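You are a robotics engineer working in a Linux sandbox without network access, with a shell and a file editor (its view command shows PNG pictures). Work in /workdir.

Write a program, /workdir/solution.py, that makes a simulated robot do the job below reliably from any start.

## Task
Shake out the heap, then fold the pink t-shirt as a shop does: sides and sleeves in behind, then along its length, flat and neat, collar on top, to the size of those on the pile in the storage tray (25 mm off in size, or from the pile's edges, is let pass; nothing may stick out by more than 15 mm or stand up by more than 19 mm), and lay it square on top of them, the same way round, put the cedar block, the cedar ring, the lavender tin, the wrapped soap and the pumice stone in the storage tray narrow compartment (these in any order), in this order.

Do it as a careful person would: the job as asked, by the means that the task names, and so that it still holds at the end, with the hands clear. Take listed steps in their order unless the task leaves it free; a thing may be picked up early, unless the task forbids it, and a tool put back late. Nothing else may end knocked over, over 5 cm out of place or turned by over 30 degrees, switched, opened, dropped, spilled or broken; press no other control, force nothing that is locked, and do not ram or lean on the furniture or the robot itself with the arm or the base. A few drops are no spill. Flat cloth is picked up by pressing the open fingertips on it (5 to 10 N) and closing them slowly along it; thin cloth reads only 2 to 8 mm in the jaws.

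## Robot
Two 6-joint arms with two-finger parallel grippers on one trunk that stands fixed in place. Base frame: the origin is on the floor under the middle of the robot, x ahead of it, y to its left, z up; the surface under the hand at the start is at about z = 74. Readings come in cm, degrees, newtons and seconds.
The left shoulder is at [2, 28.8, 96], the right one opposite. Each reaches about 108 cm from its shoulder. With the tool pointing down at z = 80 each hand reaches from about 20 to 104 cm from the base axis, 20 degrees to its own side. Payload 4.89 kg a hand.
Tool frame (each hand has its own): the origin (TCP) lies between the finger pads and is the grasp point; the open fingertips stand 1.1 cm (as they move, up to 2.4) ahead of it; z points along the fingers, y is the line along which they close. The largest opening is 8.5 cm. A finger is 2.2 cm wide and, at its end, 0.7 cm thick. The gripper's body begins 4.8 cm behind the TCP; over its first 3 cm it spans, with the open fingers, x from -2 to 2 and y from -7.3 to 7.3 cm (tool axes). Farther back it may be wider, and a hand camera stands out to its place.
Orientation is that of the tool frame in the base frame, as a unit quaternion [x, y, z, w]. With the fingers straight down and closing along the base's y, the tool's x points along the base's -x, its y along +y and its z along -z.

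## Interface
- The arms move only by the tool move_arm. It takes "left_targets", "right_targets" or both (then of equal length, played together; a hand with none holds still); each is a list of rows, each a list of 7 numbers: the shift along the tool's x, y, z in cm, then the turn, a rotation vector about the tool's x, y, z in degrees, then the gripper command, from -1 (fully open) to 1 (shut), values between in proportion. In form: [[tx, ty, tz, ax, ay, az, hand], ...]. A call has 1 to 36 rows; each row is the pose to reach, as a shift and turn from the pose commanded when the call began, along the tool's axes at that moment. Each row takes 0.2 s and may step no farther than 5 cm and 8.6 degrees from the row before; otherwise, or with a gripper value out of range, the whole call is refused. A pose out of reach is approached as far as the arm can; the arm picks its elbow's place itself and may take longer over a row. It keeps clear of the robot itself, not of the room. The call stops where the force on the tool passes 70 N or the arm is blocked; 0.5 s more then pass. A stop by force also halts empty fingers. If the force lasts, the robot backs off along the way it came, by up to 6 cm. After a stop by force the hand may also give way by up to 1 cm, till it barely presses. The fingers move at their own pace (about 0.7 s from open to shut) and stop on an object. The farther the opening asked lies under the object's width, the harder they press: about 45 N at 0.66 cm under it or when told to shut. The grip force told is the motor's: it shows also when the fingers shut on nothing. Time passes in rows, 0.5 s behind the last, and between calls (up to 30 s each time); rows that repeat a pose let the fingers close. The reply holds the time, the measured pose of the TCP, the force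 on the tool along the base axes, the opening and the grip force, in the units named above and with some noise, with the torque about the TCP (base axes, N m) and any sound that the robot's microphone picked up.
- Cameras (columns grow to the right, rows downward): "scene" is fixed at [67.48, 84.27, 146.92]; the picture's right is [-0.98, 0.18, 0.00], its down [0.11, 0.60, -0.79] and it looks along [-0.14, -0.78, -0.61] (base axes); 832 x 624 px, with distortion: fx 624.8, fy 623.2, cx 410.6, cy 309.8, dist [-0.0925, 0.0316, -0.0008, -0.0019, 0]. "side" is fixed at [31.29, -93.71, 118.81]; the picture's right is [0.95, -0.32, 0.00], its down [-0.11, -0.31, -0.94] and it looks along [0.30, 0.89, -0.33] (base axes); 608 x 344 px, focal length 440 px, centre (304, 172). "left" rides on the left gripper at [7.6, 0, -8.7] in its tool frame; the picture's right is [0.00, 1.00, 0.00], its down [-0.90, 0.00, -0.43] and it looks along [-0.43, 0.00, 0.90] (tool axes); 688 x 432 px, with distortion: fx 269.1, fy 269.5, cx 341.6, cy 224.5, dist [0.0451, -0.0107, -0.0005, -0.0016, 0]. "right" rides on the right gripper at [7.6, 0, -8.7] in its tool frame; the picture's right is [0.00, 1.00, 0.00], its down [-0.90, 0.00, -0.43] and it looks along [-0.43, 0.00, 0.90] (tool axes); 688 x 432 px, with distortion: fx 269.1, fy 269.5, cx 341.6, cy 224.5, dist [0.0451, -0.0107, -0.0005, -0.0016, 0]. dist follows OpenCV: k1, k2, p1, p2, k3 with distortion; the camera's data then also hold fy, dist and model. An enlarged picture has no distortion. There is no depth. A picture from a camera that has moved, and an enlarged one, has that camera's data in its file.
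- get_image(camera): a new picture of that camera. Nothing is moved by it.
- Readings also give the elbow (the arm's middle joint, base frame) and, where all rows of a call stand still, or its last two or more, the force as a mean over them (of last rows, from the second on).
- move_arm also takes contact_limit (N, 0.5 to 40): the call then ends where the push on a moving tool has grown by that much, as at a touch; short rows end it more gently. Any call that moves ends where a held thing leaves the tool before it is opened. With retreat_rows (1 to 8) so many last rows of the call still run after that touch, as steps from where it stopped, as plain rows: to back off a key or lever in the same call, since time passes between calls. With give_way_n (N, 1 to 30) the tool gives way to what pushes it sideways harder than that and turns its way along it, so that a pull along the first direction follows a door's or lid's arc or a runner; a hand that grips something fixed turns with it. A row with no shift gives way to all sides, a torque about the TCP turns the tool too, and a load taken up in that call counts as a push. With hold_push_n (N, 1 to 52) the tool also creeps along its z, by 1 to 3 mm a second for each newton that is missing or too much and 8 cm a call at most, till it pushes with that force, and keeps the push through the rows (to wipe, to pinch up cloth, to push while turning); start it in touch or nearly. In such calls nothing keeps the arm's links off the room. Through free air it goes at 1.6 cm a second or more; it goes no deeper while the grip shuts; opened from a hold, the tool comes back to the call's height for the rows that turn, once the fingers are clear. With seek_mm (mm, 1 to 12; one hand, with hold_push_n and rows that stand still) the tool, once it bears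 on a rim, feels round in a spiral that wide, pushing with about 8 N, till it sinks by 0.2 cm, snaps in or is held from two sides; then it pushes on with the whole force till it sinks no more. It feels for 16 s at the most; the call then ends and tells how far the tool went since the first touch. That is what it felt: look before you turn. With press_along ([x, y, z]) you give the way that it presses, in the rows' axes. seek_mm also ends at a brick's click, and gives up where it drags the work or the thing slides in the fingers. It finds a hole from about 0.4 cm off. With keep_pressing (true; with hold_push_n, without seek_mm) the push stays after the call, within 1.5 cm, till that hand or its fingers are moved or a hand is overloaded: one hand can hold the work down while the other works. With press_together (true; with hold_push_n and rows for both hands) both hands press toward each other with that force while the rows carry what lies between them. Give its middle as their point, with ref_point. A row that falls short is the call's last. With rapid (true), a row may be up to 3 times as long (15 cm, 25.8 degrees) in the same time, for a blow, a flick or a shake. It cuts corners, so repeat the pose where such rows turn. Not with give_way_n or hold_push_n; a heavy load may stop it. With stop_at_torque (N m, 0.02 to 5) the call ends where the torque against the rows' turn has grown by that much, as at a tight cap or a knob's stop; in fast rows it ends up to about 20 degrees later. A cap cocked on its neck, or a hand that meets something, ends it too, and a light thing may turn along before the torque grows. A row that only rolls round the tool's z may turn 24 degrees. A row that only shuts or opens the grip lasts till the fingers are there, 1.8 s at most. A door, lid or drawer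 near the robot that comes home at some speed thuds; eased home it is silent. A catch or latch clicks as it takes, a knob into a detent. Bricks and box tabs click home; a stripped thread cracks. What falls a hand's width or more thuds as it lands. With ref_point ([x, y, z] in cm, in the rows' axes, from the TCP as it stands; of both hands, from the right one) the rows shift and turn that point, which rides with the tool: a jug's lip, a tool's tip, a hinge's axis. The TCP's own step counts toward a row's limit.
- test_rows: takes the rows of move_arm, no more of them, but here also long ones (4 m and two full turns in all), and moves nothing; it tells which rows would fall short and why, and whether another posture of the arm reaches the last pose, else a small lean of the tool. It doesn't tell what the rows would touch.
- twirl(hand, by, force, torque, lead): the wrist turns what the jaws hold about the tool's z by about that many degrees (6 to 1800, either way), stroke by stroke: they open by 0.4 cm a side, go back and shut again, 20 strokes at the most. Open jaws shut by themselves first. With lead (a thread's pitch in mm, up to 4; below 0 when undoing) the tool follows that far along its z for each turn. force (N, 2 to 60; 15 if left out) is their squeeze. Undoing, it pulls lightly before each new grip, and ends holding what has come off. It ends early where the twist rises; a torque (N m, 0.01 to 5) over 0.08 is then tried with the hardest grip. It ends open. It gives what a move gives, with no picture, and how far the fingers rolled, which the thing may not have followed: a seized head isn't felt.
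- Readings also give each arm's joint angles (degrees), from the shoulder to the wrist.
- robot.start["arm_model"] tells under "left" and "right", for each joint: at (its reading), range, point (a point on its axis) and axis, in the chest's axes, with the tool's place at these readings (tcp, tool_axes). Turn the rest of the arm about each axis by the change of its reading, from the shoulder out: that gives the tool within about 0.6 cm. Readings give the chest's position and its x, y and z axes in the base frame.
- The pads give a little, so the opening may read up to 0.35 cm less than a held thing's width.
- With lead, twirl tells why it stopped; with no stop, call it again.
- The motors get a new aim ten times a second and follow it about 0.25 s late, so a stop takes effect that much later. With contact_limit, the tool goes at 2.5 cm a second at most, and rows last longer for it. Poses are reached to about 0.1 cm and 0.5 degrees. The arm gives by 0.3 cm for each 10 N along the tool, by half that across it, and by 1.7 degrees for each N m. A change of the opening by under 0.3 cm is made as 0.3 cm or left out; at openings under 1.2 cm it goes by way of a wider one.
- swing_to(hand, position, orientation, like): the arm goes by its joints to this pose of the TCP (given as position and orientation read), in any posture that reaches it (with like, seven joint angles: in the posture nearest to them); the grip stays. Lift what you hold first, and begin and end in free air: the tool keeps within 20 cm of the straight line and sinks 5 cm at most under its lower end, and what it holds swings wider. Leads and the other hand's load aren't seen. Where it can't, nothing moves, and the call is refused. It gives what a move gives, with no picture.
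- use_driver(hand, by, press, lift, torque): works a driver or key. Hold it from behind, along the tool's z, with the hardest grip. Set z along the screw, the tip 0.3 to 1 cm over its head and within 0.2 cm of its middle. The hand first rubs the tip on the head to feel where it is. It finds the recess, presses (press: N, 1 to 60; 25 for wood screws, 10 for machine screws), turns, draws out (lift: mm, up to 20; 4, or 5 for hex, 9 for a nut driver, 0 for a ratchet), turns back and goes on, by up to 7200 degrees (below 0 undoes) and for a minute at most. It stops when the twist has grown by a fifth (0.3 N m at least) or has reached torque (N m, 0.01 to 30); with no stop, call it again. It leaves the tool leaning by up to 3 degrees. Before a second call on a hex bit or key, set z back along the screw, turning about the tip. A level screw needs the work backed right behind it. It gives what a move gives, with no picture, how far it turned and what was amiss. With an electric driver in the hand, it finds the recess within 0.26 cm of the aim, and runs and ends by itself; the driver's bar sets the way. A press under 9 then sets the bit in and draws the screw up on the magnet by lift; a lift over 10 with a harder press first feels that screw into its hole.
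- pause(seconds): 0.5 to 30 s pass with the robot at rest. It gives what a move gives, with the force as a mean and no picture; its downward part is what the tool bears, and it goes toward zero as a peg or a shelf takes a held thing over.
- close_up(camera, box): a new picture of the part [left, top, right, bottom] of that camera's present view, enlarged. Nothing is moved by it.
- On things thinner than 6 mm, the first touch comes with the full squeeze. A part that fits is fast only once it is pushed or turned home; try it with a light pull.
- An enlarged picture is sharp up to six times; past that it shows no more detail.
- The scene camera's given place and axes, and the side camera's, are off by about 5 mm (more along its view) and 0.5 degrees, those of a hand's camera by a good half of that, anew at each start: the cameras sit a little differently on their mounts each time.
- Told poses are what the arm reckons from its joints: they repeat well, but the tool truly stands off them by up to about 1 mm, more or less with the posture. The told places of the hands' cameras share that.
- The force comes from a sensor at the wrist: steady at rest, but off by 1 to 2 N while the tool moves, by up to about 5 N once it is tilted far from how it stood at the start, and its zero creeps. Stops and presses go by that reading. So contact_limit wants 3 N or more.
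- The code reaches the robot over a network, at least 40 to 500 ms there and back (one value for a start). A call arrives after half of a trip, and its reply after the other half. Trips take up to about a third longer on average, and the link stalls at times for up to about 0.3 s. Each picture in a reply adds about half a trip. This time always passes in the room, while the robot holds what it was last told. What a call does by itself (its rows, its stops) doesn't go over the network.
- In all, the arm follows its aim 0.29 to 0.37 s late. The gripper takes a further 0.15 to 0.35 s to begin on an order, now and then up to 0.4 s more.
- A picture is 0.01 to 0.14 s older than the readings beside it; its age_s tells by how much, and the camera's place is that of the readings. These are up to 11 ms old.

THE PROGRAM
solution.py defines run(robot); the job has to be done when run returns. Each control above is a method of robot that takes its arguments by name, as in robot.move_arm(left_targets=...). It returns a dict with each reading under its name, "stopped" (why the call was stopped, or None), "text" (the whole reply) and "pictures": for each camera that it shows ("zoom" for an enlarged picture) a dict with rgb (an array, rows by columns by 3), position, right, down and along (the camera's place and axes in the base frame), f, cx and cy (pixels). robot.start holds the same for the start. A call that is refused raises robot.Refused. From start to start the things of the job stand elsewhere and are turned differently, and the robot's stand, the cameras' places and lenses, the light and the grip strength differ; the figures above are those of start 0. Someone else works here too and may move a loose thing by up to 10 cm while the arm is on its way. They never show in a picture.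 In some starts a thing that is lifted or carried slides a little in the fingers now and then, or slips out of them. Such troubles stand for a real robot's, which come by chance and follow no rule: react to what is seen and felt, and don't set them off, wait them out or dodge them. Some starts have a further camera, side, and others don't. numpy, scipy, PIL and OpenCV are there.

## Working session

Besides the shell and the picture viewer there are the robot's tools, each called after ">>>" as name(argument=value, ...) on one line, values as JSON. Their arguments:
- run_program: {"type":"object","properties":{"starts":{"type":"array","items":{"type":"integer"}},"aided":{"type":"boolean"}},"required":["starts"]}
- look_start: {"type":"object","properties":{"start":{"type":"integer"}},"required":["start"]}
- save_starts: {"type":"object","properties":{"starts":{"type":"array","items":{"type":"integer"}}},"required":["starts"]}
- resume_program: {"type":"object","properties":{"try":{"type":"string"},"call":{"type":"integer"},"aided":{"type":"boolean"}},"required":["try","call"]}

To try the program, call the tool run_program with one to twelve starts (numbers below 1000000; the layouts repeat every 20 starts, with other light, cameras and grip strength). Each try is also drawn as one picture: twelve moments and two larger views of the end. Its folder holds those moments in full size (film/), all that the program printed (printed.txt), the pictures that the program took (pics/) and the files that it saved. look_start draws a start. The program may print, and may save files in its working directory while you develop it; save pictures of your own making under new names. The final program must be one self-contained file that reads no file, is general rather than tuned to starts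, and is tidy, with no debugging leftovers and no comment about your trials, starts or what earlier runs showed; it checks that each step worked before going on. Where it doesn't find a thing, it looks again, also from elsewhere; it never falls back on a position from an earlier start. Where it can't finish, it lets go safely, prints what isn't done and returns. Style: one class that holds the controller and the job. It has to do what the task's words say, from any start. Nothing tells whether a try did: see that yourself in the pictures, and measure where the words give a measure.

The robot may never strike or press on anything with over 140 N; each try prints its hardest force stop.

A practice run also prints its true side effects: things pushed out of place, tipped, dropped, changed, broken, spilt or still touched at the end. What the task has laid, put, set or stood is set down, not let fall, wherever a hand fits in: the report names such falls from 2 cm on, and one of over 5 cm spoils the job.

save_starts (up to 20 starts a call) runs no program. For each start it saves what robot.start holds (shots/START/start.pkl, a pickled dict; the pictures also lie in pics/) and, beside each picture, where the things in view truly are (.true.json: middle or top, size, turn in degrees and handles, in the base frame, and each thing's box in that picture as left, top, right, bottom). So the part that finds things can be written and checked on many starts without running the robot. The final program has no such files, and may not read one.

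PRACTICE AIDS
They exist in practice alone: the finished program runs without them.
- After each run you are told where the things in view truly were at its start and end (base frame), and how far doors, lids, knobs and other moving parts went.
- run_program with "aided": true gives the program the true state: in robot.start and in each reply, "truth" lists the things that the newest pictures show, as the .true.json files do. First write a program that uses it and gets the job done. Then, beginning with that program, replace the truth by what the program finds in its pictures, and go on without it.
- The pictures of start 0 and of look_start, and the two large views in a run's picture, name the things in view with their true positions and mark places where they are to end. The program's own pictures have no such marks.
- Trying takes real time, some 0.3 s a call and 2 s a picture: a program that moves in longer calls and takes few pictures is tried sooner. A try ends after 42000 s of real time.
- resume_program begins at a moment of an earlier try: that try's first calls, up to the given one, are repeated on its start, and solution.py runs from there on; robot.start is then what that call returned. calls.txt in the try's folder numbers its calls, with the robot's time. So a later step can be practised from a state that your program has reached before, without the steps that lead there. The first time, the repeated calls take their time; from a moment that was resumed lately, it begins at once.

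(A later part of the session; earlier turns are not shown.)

```bash
cd /workdir && cp dev/main.py dev/main_v9.py; grep -H "folding the shirt:\|putting the\|stopped:\|moving the tub" runs/01[4-8]*/log.txt | cut -c1-150 | head -40; cat dev/ev.sh; for s in 103 109 113; do dev/ev.sh runs/018_start$s | cut -c1-140 | head -50; done
```

```text
runs/014_start21/log.txt:folding the shirt: the arm was stopped (stopped in row 6 (right hand): the held thing left the tool; the commanded pose is no
runs/014_start35/log.txt:folding the shirt: the arm was stopped (stopped in row 7 (right hand): the held thing left the tool; the commanded pose is no
runs/014_start35/log.txt:folding the shirt: the arm was stopped (stopped in row 6 (right hand): the held thing left the tool; the commanded pose is no
runs/014_start36/log.txt:folding the shirt: a move was refused (the controller broke the call off; the robot may have moved)
runs/014_start39/log.txt:folding the shirt: the arm was stopped (stopped in row 6 (left hand): the held thing left the tool; the commanded pose is now
runs/014_start39/log.txt:folding the shirt: the arm was stopped (stopped in row 7 (left hand): the held thing left the tool; the commanded pose is now
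runs/014_start39/log.txt:folding the shirt: the arm was stopped (stopped in row 7 (left hand): the held thing left the tool; the commanded pose is now
runs/015_start41/log.txt:folding the shirt: there is no room to pinch the shirt
runs/015_start42/log.txt:putting the cedar block away: the arm was stopped (stopped in row 10 (right hand): the force on the tool changed by as much a
runs/015_start42/log.txt:putting the wrapped soap away: it has slipped out of the fingers
runs/015_start42/log.txt:putting the lavender tin away: the arm was stopped (stopped in row 11 (right hand): the force on the tool changed by as much 
runs/016_start61/log.txt:putting the wrapped soap away: something is in its way in the compartment
runs/016_start61/log.txt:putting the pumice stone away: it has slipped out of the fingers
runs/016_start61/log.txt:putting the cedar ring away: something is in its way in the compartment
runs/016_start61/log.txt:putting the lavender tin away: something is in its way in the compartment
runs/016_start61/log.txt:putting the wrapped soap away: something is in its way in the compartment
runs/016_start61/log.txt:putting the pumice stone away: something is in its way in the compartment
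runs/016_start61/log.txt:putting the cedar ring away: something is in its way in the compartment
runs/016_start61/log.txt:putting the lavender tin away: it has slipped out of the fingers
runs/016_start61/log.txt:putting the wrapped soap away: something is in its way in the compartment
runs/016_start61/log.txt:putting the pumice stone away: something is in its way in the compartment
runs/016_start61/log.txt:putting the cedar ring away: something is in its way in the compartment
runs/016_start61/log.txt:putting the lavender tin away: something is in its way in the compartment
runs/016_start61/log.txt:putting the wrapped soap away: it has slipped out of the fingers
runs/016_start61/log.txt:putting the pumice stone away: something is in its way in the compartment
runs/016_start61/log.txt:putting the cedar ring away: something is in its way in the compartment
runs/016_start61/log.txt:putting the lavender tin away: something is in its way in the compartment
runs/016_start61/log.txt:putting the pumice stone away: something is in its way in the compartment
runs/016_start61/log.txt:putting the cedar ring away: something is in its way in the compartment
runs/016_start61/log.txt:putting the lavender tin away: something is in its way in the compartment
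runs/016_start63/log.txt:putting the pumice stone away: it has slipped out of the fingers
runs/016_start63/log.txt:putting the pumice stone away: it has slipped out of the fingers
runs/016_start63/log.txt:putting the pumice stone away: something is in its way in the compartment
runs/016_start68/log.txt:putting the cedar block away: it has been moved
runs/016_start68/log.txt:putting the cedar block away: it has slipped out of the fingers
runs/016_start74/log.txt:folding the shirt: what the hand held has slipped out of its fingers
runs/016_start74/log.txt:stopped: the shirt lies where the clothes tub stood
runs/016_start75/log.txt:putting the wrapped soap away: it has slipped out of the fingers
runs/016_start75/log.txt:stopped: the shirt lies where the clothes tub stood
runs/016_start79/log.txt:putting the wrapped soap away: something is in its way in the compartment
#!/bin/bash
# ev.sh RUNDIR: only the traced events, up to the small things
awk '/^ +[0-9]+s c/{split($2,a,"c");c=a[2];n=$3;next} /photo #/{next} /^        T/{next} /locate_things/{exit} {print "c" c, n, $0}' $1/log.txt | grep -v "view_cloth\|> pinch \|> release\|> measure_fold\|> end_of\|> neckband\|> match_spread\|> far_line\|> free_sh\|> stretch\|find_tub\|read_tub\|> view_pile\|< view_pile\|> judge\|> heap_top\|find_pile\|< take_lowest\|< grab" | sed -E "s/ +/ /g" | cut -c1-150
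c > survey () 
c6.4 #7 < measure_fold ([52.3 -39.4 2.5] [35.9 27.2]) 
c8.8 #9 > move_tub ([94.4 9.2 180.0]) 
c32.1 #19 28.0 106.5 59.5 [52.3 -39.4 2.5] [35.9 27.2] [52.5 -35.1 1.5]
c34.6 #21 < fit_part ([50.4 -43.7 89.1] 2.5) 
c34.6 #21 < fit_part ([50.2 -43.8 88.6] 0.367) 
c34.6 #21 < match_spread (None None) 
c34.6 #21 area 434.5
c34.6 #21 < fit_part ([107.9 21.8 166.0] 1.7) 
c34.6 #21 < fit_part ([109.2 15.7 168.7] 1.9) 
c34.6 #21 > grab_heap ([52.8 12.5]) 
c38.4 #26 < heap_top ([54.8 13.3] 87.5) 
c45.8 #28 > take_lowest (right) {bunched:True}
c55.1 #30 > pinch_tip (left [42.2 5.5] [-1.0 0.2]) 
c67.5 #34 > take_lowest (left) 
c77.8 #37 > pinch_tip (right [42.8 12.7] [-0.3 -0.9]) 
c87.6 #41 > take_lowest (right) 
c98.9 #44 > pinch_tip (left [41.2 6.5] [-1.0 0.3]) 
c112.9 #48 > lay_diagonal () 
c120.2 #50 < stretch 75.3 
c132.0 #53 < fit_part ([87.8 -9.6 103.6] 2.4) 
c132.0 #53 < fit_part ([92.7 -8.4 107.3] 0.427) 
c132.0 #53 < match_spread (None None) 
c132.0 #53 area 2012.125
c132.0 #53 < fit_part ([96.3 -2.2 139.0] 0.393) 
c132.0 #53 < fit_part ([93.6 -5.0 134.9] 0.148) 
c132.0 #53 < free_shoulders {left:[61.8 50.5] right:[38.2 27.2]} 
c132.0 #53 > shake_by_shoulders ({left:[61.8 50.5] right:[38.2 27.2]}) 
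c172.2 #70 > lay_flat () {left_yaw:0.000}
c179.3 #73 < stretch 58.9 
c192.3 #76 < fit_part ([51.8 -8.0 98.6] 0.436) 
c192.3 #76 < fit_part ([51.7 -8.1 99.5] 0.163) 
c192.3 #76 < match_spread ([51.8 -8.0 98.6] [51.7 -8.1 99.5]) 
c192.3 #76 area 2751.625
c192.3 #76 < neckband (0.076 0.400 0.400) 
c192.3 #76 < neckband (0.075 0.400 -0.800) 
c192.3 #76 < far_line ([65.5 -3.0] [55.5 56.0]) 
c192.3 #76 > fold_first_side ([65.5 -3.0] [55.5 56.0]) 
c192.3 #76 > pinch_line ([65.5 -3.0] [55.5 56.0]) 
c219.5 #85 > fold_second_side ([49.0 23.2 90.0] <(346, 379)> <(346, 379, 2)>) 
c219.5 #85 < fit_part ([46.7 -7.9 89.3] 0.237) 
c240.2 #92 > uncurl_cuff ([42.1 42.7] [49.7 31.0]) 
c250.8 #98 < measure_fold ([48.5 25.2 90.8] [68.8 27.5]) 
c250.8 #98 widths [27.5 27.5 27.8 27.8 27.8 27.8 27.8 27.8 27.5 27.3 27.5 27. 27.3 27.3
c250.8 #98 27.8]
c250.8 #98 > fold_hem ([48.5 25.2 90.8] [68.8 27.5] <(346, 379)> <(346, 379, 2)>) 
c250.8 #98 < end_of ([49.0 -8.8 92.7] 10.7) 
c250.8 #98 < end_of ([48.2 57.6 90.8] 10.8) 
c250.8 #98 < fit_part ([50.8 -8.5 92.5] 0.113) 
c270.2 #104 < fit_part ([48.5 -28.6 89.3] 0.286) 
c > survey () 
c6.4 #7 < measure_fold ([53.2 -38.8 2.3] [36.0 27.6]) 
c8.9 #9 > move_tub ([95.4 9.7 180.0]) 
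c31.5 #19 28.5 107.5 59.5 [53.2 -38.8 2.3] [36.0 27.6] [53.5 -34.4 2.2]
c34.7 #21 < fit_part ([79.4 -41.4 113.7] 2.5) 
c34.7 #21 < fit_part ([79.4 -41.2 114.6] 0.501) 
c34.7 #21 < match_spread (None None) 
c34.7 #21 area 426.3125
c34.7 #21 < fit_part ([91.1 -29.1 109.2] 2.0) 
c34.7 #21 < fit_part ([78.8 -40.8 104.8] 1.5) 
c34.7 #21 > grab_heap ([54.1 10.1]) 
c39.4 #26 < heap_top ([52.3 7.8] 87.5) 
c46.6 #28 > take_lowest (right) {bunched:True}
c55.8 #30 > pinch_tip (left [42.5 2.6] [-1.0 0.3]) 
c64.2 #34 > take_lowest (left) 
c73.6 #37 > pinch_tip (right [59.0 21.1] [0.0 -1.0]) 
c81.8 #41 > take_lowest (right) 
c92.2 #44 > pinch_tip (left [59.5 11.4] [-0.5 0.9]) 
c100.4 #48 > lay_diagonal () 
c107.7 #50 < stretch 69.4 
c121.3 #53 < fit_part ([59.0 -5.7 79.2] 2.5) 
c121.3 #53 < fit_part ([112.5 -1.3 126.5] 0.750) 
c121.3 #53 < match_spread (None None) 
c121.3 #53 area 2434.125
c121.3 #53 < fit_part ([99.5 13.6 164.5] 1.2) 
c121.3 #53 < fit_part ([98.1 32.6 182.8] 0.587) 
c121.3 #53 > grab_tip (<(348, 375)> <(348, 375, 2)>) 
c124.3 #56 > pinch_tip (left [33.0 39.4] [-0.8 0.5]) 
c137.2 #59 > take_lowest (left) 
c145.4 #61 > pinch_tip (right [43.5 11.9] [-0.5 -0.9]) 
c155.3 #65 > lay_diagonal () 
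c161.8 #67 < stretch 74.7 
c173.4 #70 < fit_part ([49.2 3.5 65.2] 2.3) 
c173.4 #70 < fit_part ([102.4 -4.5 117.8] 0.346) 
c173.4 #70 < match_spread (None None) 
c173.4 #70 area 1960.625
c173.4 #70 < fit_part ([97.3 -7.2 130.0] 1.3) 
c173.4 #70 < fit_part ([97.3 -7.4 123.8] 0.585) 
c173.4 #70 > grab_tip (<(348, 375)> <(348, 375, 2)>) 
c175.6 #73 > pinch_tip (left [35.0 36.1] [-0.9 0.4]) 
c187.8 #76 > take_lowest (left) 
c196.1 #78 > pinch_tip (right [60.0 18.6] [0.4 -0.9]) 
c203.7 #82 > lay_diagonal () 
c211.2 #84 < stretch 73.1 
c222.8 #87 < fit_part ([88.6 -7.2 108.5] 2.3) 
c222.8 #87 < fit_part ([89.0 -7.1 104.3] 0.421) 
c222.8 #87 < match_spread (None None) 
c222.8 #87 area 1980.9375
c222.8 #87 < fit_part ([100.1 0.8 140.6] 0.358) 
c222.8 #87 < fit_part ([98.2 -1.3 136.9] 0.139) 
c > survey () 
c7.1 #7 < measure_fold ([47.0 -49.1 5.0] [36.2 27.8]) 
c9.7 #9 > move_tub ([90.9 -0.4 180.0]) 
c31.2 #18 23.5 103.0 49.0 [47.0 -49.1 5.0] [36.2 27.8] [47.0 -44.8 4.5]
c34.0 #20 < fit_part ([42.8 -53.0 90.1] 2.5) 
c34.0 #20 < fit_part ([44.6 -53.5 88.4] 0.432) 
c34.0 #20 < match_spread (None None) 
c34.0 #20 area 448.75
c34.0 #20 < fit_part ([102.6 12.4 166.9] 1.7) 
c34.0 #20 < fit_part ([104.0 6.5 169.6] 1.9) 
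c34.0 #20 > grab_heap ([47.6 2.5]) 
c39.8 #25 < heap_top ([50.1 3.3] 88.0) 
c47.3 #27 > take_lowest (right) {bunched:True}
c56.5 #29 > pinch_tip (left [37.5 1.3] [-0.9 0.4]) 
c69.1 #33 > take_lowest (left) 
c78.9 #36 > pinch_tip (right [35.5 4.3] [-0.2 -1.0]) 
c87.3 #40 > take_lowest (right) 
c98.3 #43 > pinch_tip (left [46.5 9.5] [-0.8 0.6]) 
c106.5 #47 > lay_diagonal () 
c113.6 #49 < stretch 74.6 
c125.0 #52 < fit_part ([82.2 -20.2 102.8] 2.4) 
c125.0 #52 < fit_part ([83.3 -19.9 102.8] 0.424) 
c125.0 #52 < match_spread (None None) 
c125.0 #52 area 1998.1875
c125.0 #52 < fit_part ([92.0 -12.7 138.6] 0.313) 
c125.0 #52 < fit_part ([90.6 -14.1 135.9] 0.146) 
c125.0 #52 < free_shoulders {left:[57.8 40.5] right:[34.5 17.3]} 
c125.0 #52 > shake_by_shoulders ({left:[57.8 40.5] right:[34.5 17.3]}) 
c163.4 #69 > lay_flat () {left_yaw:0.000}
c170.8 #72 < stretch 59.6 
c183.8 #75 < fit_part ([47.7 -15.7 98.1] 0.463) 
c183.8 #75 < fit_part ([46.7 -15.6 98.1] 0.145) 
c183.8 #75 < match_spread ([47.7 -15.7 98.1] [46.7 -15.6 98.1]) 
c183.8 #75 area 2845.4375
c183.8 #75 < neckband (0.038 -0.000 1.2) 
c183.8 #75 < neckband (0.035 -0.000 0.400) 
c183.8 #75 < far_line ([61.8 -11.2] [52.5 46.8]) 
c183.8 #75 > fold_first_side ([61.8 -11.2] [52.5 46.8]) 
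c183.8 #75 > pinch_line ([61.8 -11.2] [52.5 46.8]) 
c207.4 #84 > fold_second_side ([44.5 13.6 90.0] <(350, 371)> <(350, 371, 2)>) 
c207.4 #84 < fit_part ([44.5 -16.8 90.4] 0.252) 
c227.7 #91 > uncurl_cuff ([37.5 34.8] [44.7 22.9]) 
c237.7 #97 < measure_fold ([44.3 17.3 90.6] [68.3 28.2]) 
c237.7 #97 widths [28. 28.3 28.3 28.5 28.5 28.3 28.3 28.3 28.3 28.3 28.3 28.3 28. 27.5
c237.7 #97 28. ]
c237.7 #97 > fold_hem ([44.3 17.3 90.6] [68.3 28.2] <(350, 371)> <(350, 371, 2)>) 
c237.7 #97 < end_of ([44.7 -16.7 91.3] 10.9) 
c237.7 #97 < end_of ([44.3 49.9 90.6] 10.9) 
c237.7 #97 < fit_part ([45.4 -16.1 91.1] 0.122) 
c257.1 #103 < fit_part ([46.6 -32.9 92.1] 0.271) 
```

>>> run_program(starts=[121,124,126,128,131,138], aided=true)

```text
start 121: the program ran to its end; ended at 518 s after 253 calls; force stops 0; side effects: none; picture: runs/019_start121/film.png
truly, at the start (base frame, cm): pink t-shirt middle [42.7, 12.7, 78.4], its own corners (two of the hem, then the upper outer ends) [[33.3, 12.0, 74.3], [43.7, 14.6, 74.2], [34.6, 0.2, 75.2], [35.8, 18.7, 74.1]], the middle of its top edge [53.6, 9.6, 74.4], 12% lying open; cedar block middle [77.1, -23.0, 75.9], turned -94.0 degrees; storage tray narrow compartment top [45.6, -16.1, 74.5], turned -96.0 degrees; cedar ring middle [81.8, -38.7, 75.7], turned -102.0 degrees; lavender tin middle [83.1, -28.8, 76.0], turned -102.0 degrees; wrapped soap middle [75.7, -32.9, 75.9], turned -94.0 degrees; pumice stone middle [74.4, -42.8, 76.2], turned -94.0 degrees; folded pink t-shirt middle [43.2, -37.3, 77.4], turned -96.0 degrees; storage tray middle [43.7, -33.0, 75.5], turned -96.0 degrees; folded pink t-shirt middle [43.9, -37.8, 75.4], turned -97.0 degrees; clothes tub middle [61.7, 39.1, 78.5],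 turned -112.0 degrees
truly, at the end (base frame, cm): pink t-shirt middle [58.8, 21.5, 75.1], its own corners (two of the hem, then the upper outer ends) [[74.1, 59.2, 75.4], [40.4, 44.9, 74.2], [57.8, -8.5, 74.9], [36.5, 17.9, 74.4]], the middle of its top edge [66.7, -4.1, 74.3], 45% lying open; cedar block middle [77.1, -23.0, 75.9], turned -94.0 degrees; storage tray narrow compartment top [45.6, -16.1, 74.5], turned -96.0 degrees; cedar ring middle [81.8, -38.7, 75.7], turned -102.0 degrees; lavender tin middle [83.1, -28.8, 76.0], turned -102.0 degrees; wrapped soap middle [75.7, -32.9, 75.9], turned -94.0 degrees; pumice stone middle [74.4, -42.8, 76.2], turned -94.0 degrees; folded pink t-shirt middle [43.2, -37.3, 77.4], turned -96.0 degrees
good True 405
capped laid
clock 518 real 14546

start 124: the program ran to its end; ended at 499 s after 227 calls; force stops 0; side effects: none; picture: runs/019_start124/film.png
truly, at the start (base frame, cm): pink t-shirt middle [52.7, 2.8, 78.4], its own corners (two of the hem, then the upper outer ends) [[43.3, 2.0, 74.3], [53.7, 4.6, 74.2], [44.6, -9.8, 75.2], [45.8, 8.7, 74.1]], the middle of its top edge [63.6, -0.4, 74.4], 12% lying open; cedar block middle [79.1, -31.0, 75.9], turned -86.0 degrees; storage tray narrow compartment top [53.5, -28.9, 74.5], turned -90.0 degrees; cedar ring middle [85.9, -46.0, 75.7], turned -94.0 degrees; lavender tin middle [85.9, -36.0, 76.0], turned -94.0 degrees; wrapped soap middle [79.1, -41.0, 75.9], turned -86.0 degrees; pumice stone middle [79.1, -51.0, 76.2], turned -86.0 degrees; folded pink t-shirt middle [53.3, -50.2, 77.4], turned -90.0 degrees; storage tray middle [53.4, -45.9, 75.5], turned -90.0 degrees; folded pink t-shirt middle [54.1, -50.0, 75.4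], turned -91.0 degrees
truly, at the end (base frame, cm): pink t-shirt middle [67.1, 10.2, 74.7], its own corners (two of the hem, then the upper outer ends) [[81.5, 48.8, 74.8], [47.9, 37.7, 75.2], [52.8, -17.9, 74.9], [48.0, 6.3, 74.5]], the middle of its top edge [76.7, -18.7, 74.2], 56% lying open; cedar block middle [79.1, -31.0, 75.9], turned -86.0 degrees; storage tray narrow compartment top [53.5, -28.9, 74.5], turned -90.0 degrees; cedar ring middle [85.9, -46.0, 75.7], turned -94.0 degrees; lavender tin middle [85.9, -36.0, 76.0], turned -94.0 degrees; wrapped soap middle [79.1, -41.0, 75.9], turned -86.0 degrees; pumice stone middle [79.1, -51.0, 76.2], turned -86.0 degrees; folded pink t-shirt middle [53.3, -50.2, 77.4], turned -90.0 degrees
good True 373
capped laid
clock 499 real 13230

start 126: the program ran to its end; ended at 485 s after 247 calls; force stops 0; side effects: none; picture: runs/019_start126/film.png
truly, at the start (base frame, cm): pink t-shirt middle [54.3, 8.2, 78.4], its own corners (two of the hem, then the upper outer ends) [[63.7, 9.0, 74.3], [53.3, 6.4, 74.2], [62.4, 20.8, 75.2], [61.2, 2.3, 74.1]], the middle of its top edge [43.4, 11.4, 74.4], 12% lying open; cedar block middle [83.6, -21.7, 75.9], turned -70.0 degrees; storage tray narrow compartment top [56.1, -17.2, 74.5], turned -96.0 degrees; cedar ring middle [94.3, -34.2, 75.7], turned -78.0 degrees; lavender tin middle [91.5, -24.6, 76.0], turned -78.0 degrees; wrapped soap middle [86.4, -31.3, 75.9], turned -70.0 degrees; pumice stone middle [89.2, -40.9, 76.2], turned -70.0 degrees; folded pink t-shirt middle [53.7, -38.4, 77.4], turned -96.0 degrees; clothes tub middle [83.2, 39.7, 78.5], turned -75.0 degrees; folded pink t-shirt middle [54.4, -38.9, 75.4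], turned -97.0 degrees; storage tray middle [54.2, -34.1, 75.5], turned -96.0 degrees
truly, at the end (base frame, cm): pink t-shirt middle [70.3, 21.8, 74.9], its own corners (two of the hem, then the upper outer ends) [[56.1, 51.9, 74.2], [78.3, 54.8, 74.6], [49.7, 11.0, 74.1], [58.9, -1.7, 74.1]], the middle of its top edge [79.8, -7.7, 75.0], 48% lying open; cedar block middle [83.6, -21.7, 75.9], turned -70.0 degrees; storage tray narrow compartment top [56.1, -17.2, 74.5], turned -96.0 degrees; cedar ring middle [94.3, -34.2, 75.7], turned -78.0 degrees; lavender tin middle [91.5, -24.6, 76.0], turned -78.0 degrees; wrapped soap middle [86.4, -31.3, 75.9], turned -70.0 degrees; pumice stone middle [89.2, -40.9, 76.2], turned -70.0 degrees
good True 373
capped laid
clock 485 real 13758

start 128: the program ran to its end; ended at 549 s after 235 calls; force stops 0; side effects: none; picture: runs/019_start128/film.png
truly, at the start (base frame, cm): pink t-shirt middle [54.3, -1.8, 78.4], its own corners (two of the hem, then the upper outer ends) [[63.7, -1.0, 74.3], [53.3, -3.6, 74.2], [62.4, 10.7, 75.2], [61.2, -7.7, 74.1]], the middle of its top edge [43.4, 1.4, 74.4], 12% lying open; cedar block middle [79.0, -31.0, 75.9], turned -86.0 degrees; storage tray narrow compartment top [53.1, -28.5, 74.5], turned -92.0 degrees; cedar ring middle [85.7, -46.0, 75.7], turned -94.0 degrees; lavender tin middle [85.8, -36.0, 76.0], turned -94.0 degrees; wrapped soap middle [79.0, -41.0, 75.9], turned -86.0 degrees; pumice stone middle [78.9, -51.0, 76.2], turned -86.0 degrees; folded pink t-shirt middle [52.4, -49.8, 77.4], turned -91.0 degrees; folded pink t-shirt middle [53.3, -49.8, 75.4], turned -92.0 degrees; storage tray middle [52.6, -45.5, 75.5],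 turned -92.0 degrees; small board middle [82.4, -41.0, 74.4], turned -90.0 degrees; clothes tub middle [76.4, 32.2, 78.5], turned -78.0 degrees; blue scarf middle [71.9, -77.9, 76.7], its own corners [[78.5, -70.9, 74.4], [62.9, -71.7, 74.4], [63.3, -82.6, 74.4], [81.5, -85.4, 74.6]], 28% lying open; shallow tub middle [71.5, -78.1, 76.5], turned -90.0 degrees
truly, at the end (base frame, cm): pink t-shirt middle [72.0, 13.1, 75.2], its own corners (two of the hem, then the upper outer ends) [[81.5, 48.4, 74.3], [79.1, 46.8, 75.6], [56.6, -3.6, 75.1], [47.9, 6.3, 74.1]], the middle of its top edge [76.5, -18.9, 74.2], 40% lying open; cedar block middle [79.0, -31.0, 75.9], turned -86.0 degrees; storage tray narrow compartment top [53.1, -28.5, 74.5], turned -92.0 degrees; cedar ring middle [85.7, -46.0, 75.7], turned -94.0 degrees; lavender tin middle [85.8, -36.0, 76.0], turned -94.0 degrees; wrapped soap middle [79.0, -41.0, 75.9], turned -86.0 degrees; pumice stone middle [78.9, -51.0, 76.2], turned -86.0 degrees; folded pink t-shirt middle [52.4, -49.8, 77.4], turned -91.0 degrees
good True 410
capped laid
clock 548 real 14532

start 131: the program ran to its end; ended at 265 s after 102 calls; force stops 0; side effects: none; picture: runs/019_start131/film.png
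truly, at the start (base frame, cm): pink t-shirt middle [49.3, 8.2, 78.4], its own corners (two of the hem, then the upper outer ends) [[58.7, 9.0, 74.3], [48.3, 6.4, 74.2], [57.4, 20.7, 75.2], [56.2, 2.3, 74.1]], the middle of its top edge [38.4, 11.4, 74.4], 12% lying open; cedar block middle [74.1, -21.0, 75.9], turned -86.0 degrees; storage tray narrow compartment top [45.9, -18.5, 74.5], turned -90.0 degrees; cedar ring middle [80.9, -36.0, 75.7], turned -94.0 degrees; lavender tin middle [80.9, -26.0, 76.0], turned -94.0 degrees; wrapped soap middle [74.1, -31.0, 75.9], turned -86.0 degrees; pumice stone middle [74.1, -41.0, 76.2], turned -86.0 degrees; folded pink t-shirt middle [46.0, -39.9, 77.4], turned -89.0 degrees; folded pink t-shirt middle [46.7, -39.6, 75.4], turned -90.0 degrees; storage tray middle [46.0, -35.5, 75.5], turned -90.0 degrees; small board middle [77.5, -31.0, 74.4], turned -90.0 degrees; blue scarf middle [66.9, -67.9, 76.7], its own corners [[73.5, -60.9, 74.4], [57.9, -61.7, 74.4], [58.3, -72.6, 74.4], [76.5, -75.4, 74.6]], 28% lying open; shallow tub middle [66.5, -68.1, 76.5], turned -90.0 degrees
truly, at the end (base frame, cm): pink t-shirt middle [51.7, 21.9, 77.0], its own corners (two of the hem, then the upper outer ends) [[44.7, 20.7, 74.1], [51.2, 34.9, 78.9], [49.1, 25.8, 76.6], [52.8, 7.2, 79.5]], the middle of its top edge [49.6, 8.4, 74.2], 22% lying open; cedar block middle [74.1, -21.0, 75.9], turned -86.0 degrees; storage tray narrow compartment top [45.9, -18.5, 74.5], turned -90.0 degrees; cedar ring middle [80.9, -36.0, 75.7], turned -94.0 degrees; lavender tin middle [80.9, -26.0, 76.0], turned -94.0 degrees; wrapped soap middle [74.1, -31.0, 75.9], turned -86.0 degrees; pumice stone middle [74.1, -41.0, 76.2],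 turned -86.0 degrees; folded pink t-shirt middle [46.0, -39.9, 77.4], turned -89.0 degrees
capped take_lowest
clock 265 real 7453

start 138: the program ran to its end; ended at 489 s after 237 calls; force stops 0; side effects: none; picture: runs/019_start138/film.png
truly, at the start (base frame, cm): pink t-shirt middle [54.3, 8.2, 78.4], its own corners (two of the hem, then the upper outer ends) [[63.7, 9.0, 74.3], [53.3, 6.4, 74.2], [62.4, 20.7, 75.2], [61.2, 2.3, 74.1]], the middle of its top edge [43.4, 11.4, 74.4], 12% lying open; cedar block middle [89.6, -21.8, 75.9], turned -107.0 degrees; storage tray narrow compartment top [51.3, -15.5, 74.5], turned -87.0 degrees; cedar ring middle [90.6, -38.2, 75.7], turned -115.0 degrees; lavender tin middle [94.1, -28.9, 76.0], turned -115.0 degrees; wrapped soap middle [86.0, -31.1, 75.9], turned -107.0 degrees; pumice stone middle [82.4, -40.5, 76.2], turned -107.0 degrees; folded pink t-shirt middle [52.2, -36.8, 77.4], turned -87.0 degrees; folded pink t-shirt middle [52.8, -36.2, 75.4], turned -88.0 degrees; storage tray middle [52.1, -32.4, 75.5], turned -87.0 degrees; clothes tub middle [70.4, 40.0, 78.5], turned -101.0 degrees; small board middle [89.2, -32.3, 74.4], turned -111.0 degrees; blue scarf middle [71.9, -67.9, 76.7], its own corners [[78.5, -60.9, 74.4], [62.9, -61.7, 74.4], [63.3, -72.6, 74.4], [81.5, -75.4, 74.6]], 28% lying open
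truly, at the end (base frame, cm): pink t-shirt middle [65.6, 20.9, 75.1], its own corners (two of the hem, then the upper outer ends) [[80.8, 58.2, 75.9], [47.3, 40.7, 74.2], [69.4, -9.7, 74.1], [43.2, 20.4, 74.5]], the middle of its top edge [71.2, -3.5, 74.2], 44% lying open; cedar block middle [89.6, -21.8, 75.9], turned -107.0 degrees; storage tray narrow compartment top [51.4, -15.7, 74.5], turned -88.0 degrees; cedar ring middle [90.6, -38.2, 75.7], turned -115.0 degrees; lavender tin middle [94.1, -28.9, 76.0], turned -115.0 degrees; wrapped soap middle [86.0, -31.1, 75.9], turned -107.0 degrees; pumice stone middle [82.4, -40.5, 76.2], turned -107.0 degrees; folded pink t-shirt middle [52.2, -37.0, 77.4], turned -87.0 degrees
good True 372
capped laid
clock 489 real 13004
```

```bash
cd /workdir; export PYTHONPATH=$PYTHONPATH:dev; for s in 121 124 126 128 131 138; do echo "== $s"; dev/ev.sh runs/019_start$s | grep -v "fit_part\|neckband\|far_line\|pinch_line\|pinch_tip\|< match\|heap_top\|measure_fold \|survey\|^c[0-9.]* #[0-9]* [0-9]" | cut -c1-125 | head -48; done
```

```text
== 121
c8.6 #9 > move_tub ([85.9 10.5 180.0]) 
c32.9 #21 area 469.125
c32.9 #21 > grab_heap ([42.3 12.4]) 
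c40.8 #28 > take_lowest (right) {bunched:True}
c58.2 #34 > take_lowest (left) 
c77.2 #41 > take_lowest (right) 
c95.6 #48 > lay_diagonal () 
c103.2 #50 < stretch 74.8 
c114.8 #53 area 1810.75
c114.8 #53 > grab_tip (<(348, 364)> <(348, 364, 2)>) 
c129.2 #59 > take_lowest (left) 
c145.0 #65 > lay_diagonal () 
c152.2 #67 < stretch 71.1 
c164.6 #70 area 2004.8125
c164.6 #70 < free_shoulders {left:[54.0 52.6] right:[33.2 27.3]} 
c164.6 #70 > shake_by_shoulders ({left:[54.0 52.6] right:[33.2 27.3]}) 
c202.3 #87 > lay_flat () {left_yaw:0.000}
c209.0 #90 < stretch 58.0 
c221.9 #93 area 2793.8125
c221.9 #93 > fold_first_side ([57.0 -1.9] [49.8 56.8]) 
c249.8 #102 area 2681.875
c249.8 #102 > fold_first_side ([56.5 -1.2] [56.0 56.8]) 
c276.8 #111 > fold_second_side ([40.0 24.5 90.0] <(348, 364)> <(348, 364, 2)>) 
c296.9 #118 > uncurl_cuff ([31.6 42.1] [40.6 31.4]) 
c306.2 #124 widths [27.5 28. 28.3 28.3 28.3 28. 28.3 27.5 27.5 27.5 27.8 27.5 27.8 28.
c306.2 #124 > fold_hem ([39.0 28.3 89.4] [68.4 28.0] <(348, 364)> <(348, 364, 2)>) 
c306.2 #124 < end_of ([38.6 -5.4 87.4] 11.0) 
c306.2 #124 < end_of ([39.8 60.6 89.4] 11.1) 
c333.8 #134 widths [29. 28.3 28.3 28.5 28.8 28.5 29.5]
c340.4 #142 > lay_on_pile ([37.0 16.2 89.8] [37.2 28.5] <(348, 364)> <(348, 364, 2)>) 
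c340.4 #142 < end_of ([37.4 32.7 89.8] 11.2) 
c367.0 #156 level 78.5
c367.0 #156 > neaten (78.5) 
c373.1 #160 < judge_pile ({left:1.7 right:1.5} 2.2 2.8) 
c373.1 #160 > draw_shoulders ({left:1.7 right:1.5}) 
c388.9 #172 < judge_pile ({left:1.2 right:1.000} 2.0 2.5) 
c388.9 #172 > pat_fold () 
c404.7 #184 < judge_pile ({left:1.7 right:1.000} 2.2 1.5) 
c404.7 #184 < neaten True 
c404.7 #184 good True
c404.7 #184 > take_back (78.5) 
c428.9 #203 > take_lowest (right) {bunched:True}
c448.8 #214 > take_lowest (left) 
c472.5 #227 > take_lowest (right) 
c495.9 #240 > lay_diagonal () 
c502.9 #244 < stretch 71.5 
c514.5 #249 > let_go () 
c517.6 #253 not done: the t-shirt, the cedar block, the wrapped soap, the pumice stone, the cedar ring, the lavender tin
== 124
c10.0 #9 > move_tub ([95.4 -1.9 180.0]) 
c35.7 #21 area 424.5625
c35.7 #21 > grab_heap ([52.8 1.7]) 
c47.6 #28 > take_lowest (right) {bunched:True}
c67.2 #34 > take_lowest (left) 
c90.2 #41 > take_lowest (right) 
c116.0 #48 > lay_diagonal () 
c123.2 #50 < stretch 74.8 
c135.1 #53 area 2085.0
c135.1 #53 < free_shoulders {left:[63.8 42.0] right:[38.2 20.7]} 
c135.1 #53 > shake_by_shoulders ({left:[63.8 42.0] right:[38.2 20.7]}) 
c179.1 #70 > lay_flat () {left_yaw:0.000}
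c186.3 #73 < stretch 58.6 
c199.5 #76 area 2793.6875
c199.5 #76 > fold_first_side ([64.8 -16.5] [57.2 43.5]) 
c229.4 #85 > fold_second_side ([49.5 12.1 90.0] <(348, 384)> <(348, 384, 2)>) 
c251.4 #92 > uncurl_cuff ([42.2 30.0] [50.2 18.5]) 
c262.6 #98 widths [28. 28. 28. 28. 28.3 28.3 28.3 28.3 28. 28. 27.8 27.8 27.8 28.
c262.6 #98 > fold_hem ([48.9 13.5 90.8] [69.2 28.0] <(348, 384)> <(348, 384, 2)>) 
c262.6 #98 < end_of ([49.3 -20.4 93.2] 11.1) 
c262.6 #98 < end_of ([49.0 46.0 90.8] 11.4) 
c291.1 #108 widths [29.8 30.1 29.8 29.6 29.8 29.3 28.8]
c300.4 #116 > lay_on_pile ([49.8 22.0 93.4] [37.1 29.6] <(348, 384)> <(348, 384, 2)>) 
c300.4 #116 < end_of ([49.2 38.2 93.4] 11.5) 
c330.9 #130 level 78.25
c330.9 #130 > neaten (78.2) 
c337.9 #134 < judge_pile ({left:2.0 right:-0.299} 1.8 1.5) 
c337.9 #134 > draw_shoulders ({left:2.0 right:-0.299}) 
c355.0 #146 < judge_pile ({left:1.5 right:0.201} 1.8 1.8) 
c355.0 #146 > pat_fold () 
c373.0 #158 < judge_pile ({left:1.7 right:0.201} 1.8 1.0) 
c373.0 #158 < neaten True 
c373.0 #158 good True
c373.0 #158 > take_back (78.2) 
c400.8 #177 > take_lowest (right) {bunched:True}
c426.7 #188 > take_lowest (left) 
c451.4 #201 > take_lowest (right) 
c475.4 #214 > lay_diagonal () 
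c483.0 #218 < stretch 72.3 
c495.3 #223 > let_go () 
c499.0 #227 not done: the t-shirt, the cedar block, the wrapped soap, the pumice stone, the cedar ring, the lavender tin
== 126
c8.7 #9 > move_tub ([95.4 10.3 180.0]) 
c32.4 #20 area 412.6875
c32.4 #20 > grab_heap ([53.7 9.9]) 
c43.5 #27 > take_lowest (right) {bunched:True}
c63.0 #33 > take_lowest (left) 
c83.3 #40 > take_lowest (right) 
c102.2 #47 > lay_diagonal () 
c109.2 #49 < stretch 75.1 
c120.6 #52 area 1852.75
c120.6 #52 < free_shoulders {left:[63.5 52.8] right:[38.2 32.0]} 
c120.6 #52 > shake_by_shoulders ({left:[63.5 52.8] right:[38.2 32.0]}) 
c158.2 #69 > lay_flat () {left_yaw:0.000}
c165.2 #72 < stretch 59.2 
c177.7 #75 area 2708.125
c177.7 #75 > fold_first_side ([65.8 -0.5] [57.2 56.8]) 
c208.3 #84 area 2650.5625
c208.3 #84 > fold_first_side ([66.2 -1.2] [63.8 56.8]) 
c231.0 #93 > fold_second_side ([49.5 24.3 90.0] <(348, 366)> <(348, 366, 2)>) 
c247.1 #100 > uncurl_cuff ([41.1 42.1] [49.8 31.2]) 
c256.8 #106 widths [27. 27.5 27.8 27.8 27.8 27.5 27.3 27. 26.8 26.8 26.8 27.3 27.3 27.8
c256.8 #106 > fold_hem ([48.1 28.0 90.7] [68.7 27.2] <(348, 366)> <(348, 366, 2)>) 
c256.8 #106 < end_of ([48.6 -6.0 88.6] 10.6) 
c256.8 #106 < end_of ([48.2 59.8 90.7] 11.1) 
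c284.6 #116 widths [29.5 28.8 28.8 28.5 28.3 28.3 28.3]
c291.7 #124 > lay_on_pile ([46.7 22.3 91.0] [36.7 28.6] <(348, 366)> <(348, 366, 2)>) 
c291.7 #124 < end_of ([46.6 38.4 91.0] 11.0) 
c319.2 #138 level 77.75
c319.2 #138 > neaten (77.8) 
c324.5 #142 < judge_pile ({left:5.5 right:2.7} 1.8 2.2) 
c324.5 #142 > draw_shoulders ({left:5.5 right:2.7}) 
c340.0 #154 < judge_pile ({left:5.5 right:1.5} 1.8 2.0) 
c340.0 #154 > draw_shoulders ({left:5.5 right:1.5}) 
c357.3 #166 < judge_pile ({left:-0.276 right:0.974} 2.5 1.8) 
c357.3 #166 > pat_fold () 
c373.2 #178 < judge_pile ({left:-0.276 right:0.974} 2.5 1.0) 
c373.2 #178 < neaten True 
c373.2 #178 good True
c373.2 #178 > take_back (77.8) 
c394.7 #197 > take_lowest (right) {bunched:True}
c414.9 #208 > take_lowest (left) 
c438.7 #221 > take_lowest (right) 
c462.3 #234 > lay_diagonal () 
c469.2 #238 < stretch 64.8 
c481.1 #243 > let_go () 
c485.1 #247 not done: the t-shirt, the cedar block, the wrapped soap, the pumice stone, the cedar ring, the lavender tin
== 128
c11.3 #9 > move_tub ([95.4 -1.2 180.0]) 
c38.2 #20 area 410.5
c38.2 #20 > grab_heap ([53.9 -0.2]) 
c51.5 #27 > take_lowest (right) {bunched:True}
c72.6 #33 > take_lowest (left) 
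c93.6 #40 > take_lowest (right) 
c115.0 #47 > lay_diagonal () 
c122.8 #49 < stretch 75.0 
c135.3 #52 area 1844.25
c135.3 #52 < free_shoulders {left:[63.8 43.0] right:[38.8 21.5]} 
c135.3 #52 > shake_by_shoulders ({left:[63.8 43.0] right:[38.8 21.5]}) 
c178.1 #69 > lay_flat () {left_yaw:0.000}
c186.1 #72 < stretch 59.3 
c199.7 #75 area 2769.5625
c199.7 #75 > fold_first_side ([65.8 -14.2] [58.5 44.8]) 
c229.4 #84 area 2659.25
c229.4 #84 > fold_first_side ([64.8 -16.0] [64.0 43.5]) 
c260.5 #93 > fold_second_side ([49.5 12.8 90.0] <(348, 378)> <(348, 378, 2)>) 
c283.0 #100 > uncurl_cuff ([44.5 26.8] [54.4 16.9]) 
c295.7 #106 widths [28.3 28.5 28.5 28.3 28.3 28. 27.8 27.8 27.8 27.8 27.5 27.5 27.5 28.3
c295.7 #106 > fold_hem ([49.7 14.4 91.7] [68.2 28.0] <(348, 378)> <(348, 378, 2)>) 
c295.7 #106 < end_of ([50.6 -19.0 88.7] 11.4) 
c295.7 #106 < end_of ([49.8 45.9 91.7] 11.2) 
c323.5 #116 widths [29.5 29.8 29.3 29. 29.3 29. 29.5]
c333.9 #124 > lay_on_pile ([48.1 21.8 91.2] [36.3 29.2] <(348, 378)> <(348, 378, 2)>) 
c333.9 #124 < end_of ([48.3 37.8 91.2] 11.5) 
c366.4 #138 level 78.0
c366.4 #138 > neaten (78.0) 
c372.7 #142 < judge_pile ({left:4.2 right:2.4} 1.7 2.0) 
c372.7 #142 > draw_shoulders ({left:4.2 right:2.4}) 
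c391.5 #154 < judge_pile ({left:0.436 right:0.686} 2.0 2.0) 
c391.5 #154 > pat_fold () 
c410.5 #166 < judge_pile ({left:0.686 right:0.436} 1.7 1.2) 
c410.5 #166 < neaten True 
c410.5 #166 good True
c410.5 #166 > take_back (78.0) 
c440.7 #185 > take_lowest (right) {bunched:True}
c465.8 #196 > take_lowest (left) 
c496.1 #209 > take_lowest (right) 
c522.8 #222 > lay_diagonal () 
c530.6 #226 < stretch 67.1 
c544.0 #231 > let_go () 
c548.4 #235 not done: the t-shirt, the cedar block, the wrapped soap, the pumice stone, the cedar ring, the lavender tin
== 131
c8.8 #9 > move_tub ([90.9 8.8 180.0]) 
c33.5 #21 area 422.0625
c33.5 #21 > grab_heap ([49.1 10.1]) 
c44.3 #28 > take_lowest (right) {bunched:True}
c61.5 #34 > take_lowest (left) 
c80.3 #41 > take_lowest (right) 
c99.7 #48 > lay_diagonal () 
c107.1 #50 < stretch 73.0 
c118.6 #53 area 1616.0
c118.6 #53 > grab_tip (<(350, 382)> <(350, 382, 2)>) 
c132.6 #59 > take_lowest (left) 
c148.5 #65 > lay_diagonal () 
c155.3 #67 < stretch 74.7 
c167.2 #70 area 1913.3125
c167.2 #70 > grab_tip (<(350, 382)> <(350, 382, 2)>) 
c183.6 #76 > take_lowest (left) 
c204.2 #82 > lay_diagonal () 
c211.2 #84 < stretch 74.0 
c222.6 #87 area 1202.9375
c222.6 #87 > grab_tip (<(350, 382)> <(350, 382, 2)>) 
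c237.5 #93 > take_lowest (left) 
c253.7 #99 > take_lowest (right) 
c253.7 #99 > let_go () 
c264.7 #102 not done: the t-shirt, the cedar block, the wrapped soap, the pumice stone, the cedar ring, the lavender tin
== 138
c8.9 #9 > move_tub ([96.4 10.5 180.0]) 
c34.5 #21 area 427.5625
c34.5 #21 > grab_heap ([53.8 9.2]) 
c42.1 #28 > take_lowest (right) {bunched:True}
c60.7 #34 > take_lowest (left) 
c84.7 #41 > take_lowest (right) 
c106.8 #48 > lay_diagonal () 
c114.0 #50 < stretch 74.8 
c125.5 #53 area 1847.0
c125.5 #53 < free_shoulders {left:[63.8 55.0] right:[38.0 34.5]} 
c125.5 #53 > shake_by_shoulders ({left:[63.8 55.0] right:[38.0 34.5]}) 
c161.2 #70 > lay_flat () {left_yaw:0.000}
c168.6 #73 < stretch 61.1 
c181.2 #76 area 2964.4375
c181.2 #76 > fold_first_side ([66.0 -4.5] [60.0 57.3]) 
c208.9 #85 area 2795.875
c208.9 #85 > fold_first_side ([66.0 -4.5] [65.0 56.8]) 
c239.9 #94 > fold_second_side ([49.5 24.5 90.0] <(352, 372)> <(352, 372, 2)>) 
c258.9 #101 > uncurl_cuff ([43.8 40.9] [53.3 30.7]) 
c268.8 #107 widths [28.5 29.3 29.5 29.5 29.8 30. 29.8 29.8 29.8 29.5 29.5 28.8 29.3 29.
c268.8 #107 > fold_hem ([49.2 26.2 90.3] [70.1 29.5] <(352, 372)> <(352, 372, 2)>) 
c268.8 #107 < end_of ([49.1 -8.1 86.9] 11.5) 
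c268.8 #107 < end_of ([49.4 59.3 90.3] 11.6) 
c296.2 #117 widths [30. 30. 30. 30. 30. 30. 30.3]
c303.9 #125 > lay_on_pile ([46.8 21.4 90.8] [38.0 30.0] <(352, 372)> <(352, 372, 2)>) 
c303.9 #125 < end_of ([46.7 38.1 90.8] 11.6) 
c331.9 #139 level 78.5
c331.9 #139 > neaten (78.5) 
c337.6 #143 < judge_pile ({left:2.8 right:1.6} 1.9 2.2) 
c337.6 #143 > draw_shoulders ({left:2.8 right:1.6}) 
c355.3 #155 < judge_pile ({left:1.3 right:1.1} 1.9 2.2) 
c355.3 #155 > pat_fold () 
c372.0 #167 < judge_pile ({left:1.6 right:0.800} 1.9 1.2) 
c372.0 #167 < neaten True 
c372.0 #167 good True
c372.0 #167 > take_back (78.5) 
c396.5 #187 > take_lowest (right) {bunched:True}
c415.8 #198 > take_lowest (left) 
c439.7 #211 > take_lowest (right) 
c464.8 #224 > lay_diagonal () 
c472.5 #228 < stretch 74.8 
c485.1 #233 > let_go () 
c489.1 #237 not done: the t-shirt, the cedar block, the wrapped soap, the pumice stone, the cedar ring, the lavender tin
```

```bash
cd /workdir && export PYTHONPATH=$PYTHONPATH:dev; python3 dev/t21.py runs/019_start121:3 runs/019_start124:3 runs/019_start126:4 runs/019_start128:3 runs/019_start138:3; for s in 121 124 126 128 138; do awk '/> take_back/{exit} /^        T/{t=$0} END{print t}' runs/019_start$s/log.txt | cut -c1-260; done
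```

```text
runs/019_start121 #183 [1.7 0.9 2.2 1.5] over 1.7 level 78.5 median 2.8 max 6.5
runs/019_start124 #157 [ 1.7 -0.   1.8  1. ] over 1.3 level 78.2 median 2.8 max 6.2
runs/019_start126 #177 [-0.6  0.7  2.5  1. ] over 1.4 level 77.8 median 2.5 max 3.8
runs/019_start128 #165 [0.8 0.6 1.9 1.2] over 1.3 level 78.0 median 2.2 max 5.8
runs/019_start138 #166 [1.5 0.7 2.2 1.2] over 2.2 level 78.5 median 2.8 max 6.5
        T ([55.7 -33.2 79.5] [53.0 -46.4 79.6] [46.3 -34.1 80.1] [40.5 -37.6 78.9] [58.1 -36.5 78.6]) {'centre': [41.1, -37.3, 79.8], 'top_z': 82.5, 'lies_open': 0.27}
        T ([65.0 -43.2 78.9] [65.8 -57.3 78.5] [56.0 -45.0 79.8] [54.6 -52.8 79.9] [69.4 -50.9 78.6]) {'centre': [51.5, -50.7, 79.7], 'top_z': 82.0, 'lies_open': 0.28}
        T ([67.1 -33.5 79.4] [64.8 -45.0 79.2] [57.9 -32.8 80.0] [53.1 -40.3 78.9] [69.3 -38.4 78.6]) {'centre': [52.7, -37.4, 79.7], 'top_z': 83.1, 'lies_open': 0.26}
        T ([65.7 -40.5 79.4] [65.4 -57.3 79.1] [54.2 -45.0 79.8] [53.1 -48.4 78.9] [67.8 -49.8 78.6]) {'centre': [51.2, -49.7, 79.7], 'top_z': 82.5, 'lies_open': 0.28}
        T ([63.3 -28.0 79.6] [63.4 -45.8 79.2] [54.3 -33.7 80.2] [51.7 -38.3 79.4] [66.8 -35.2 78.6]) {'centre': [49.9, -37.4, 79.7], 'top_z': 82.3, 'lies_open': 0.28}
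```

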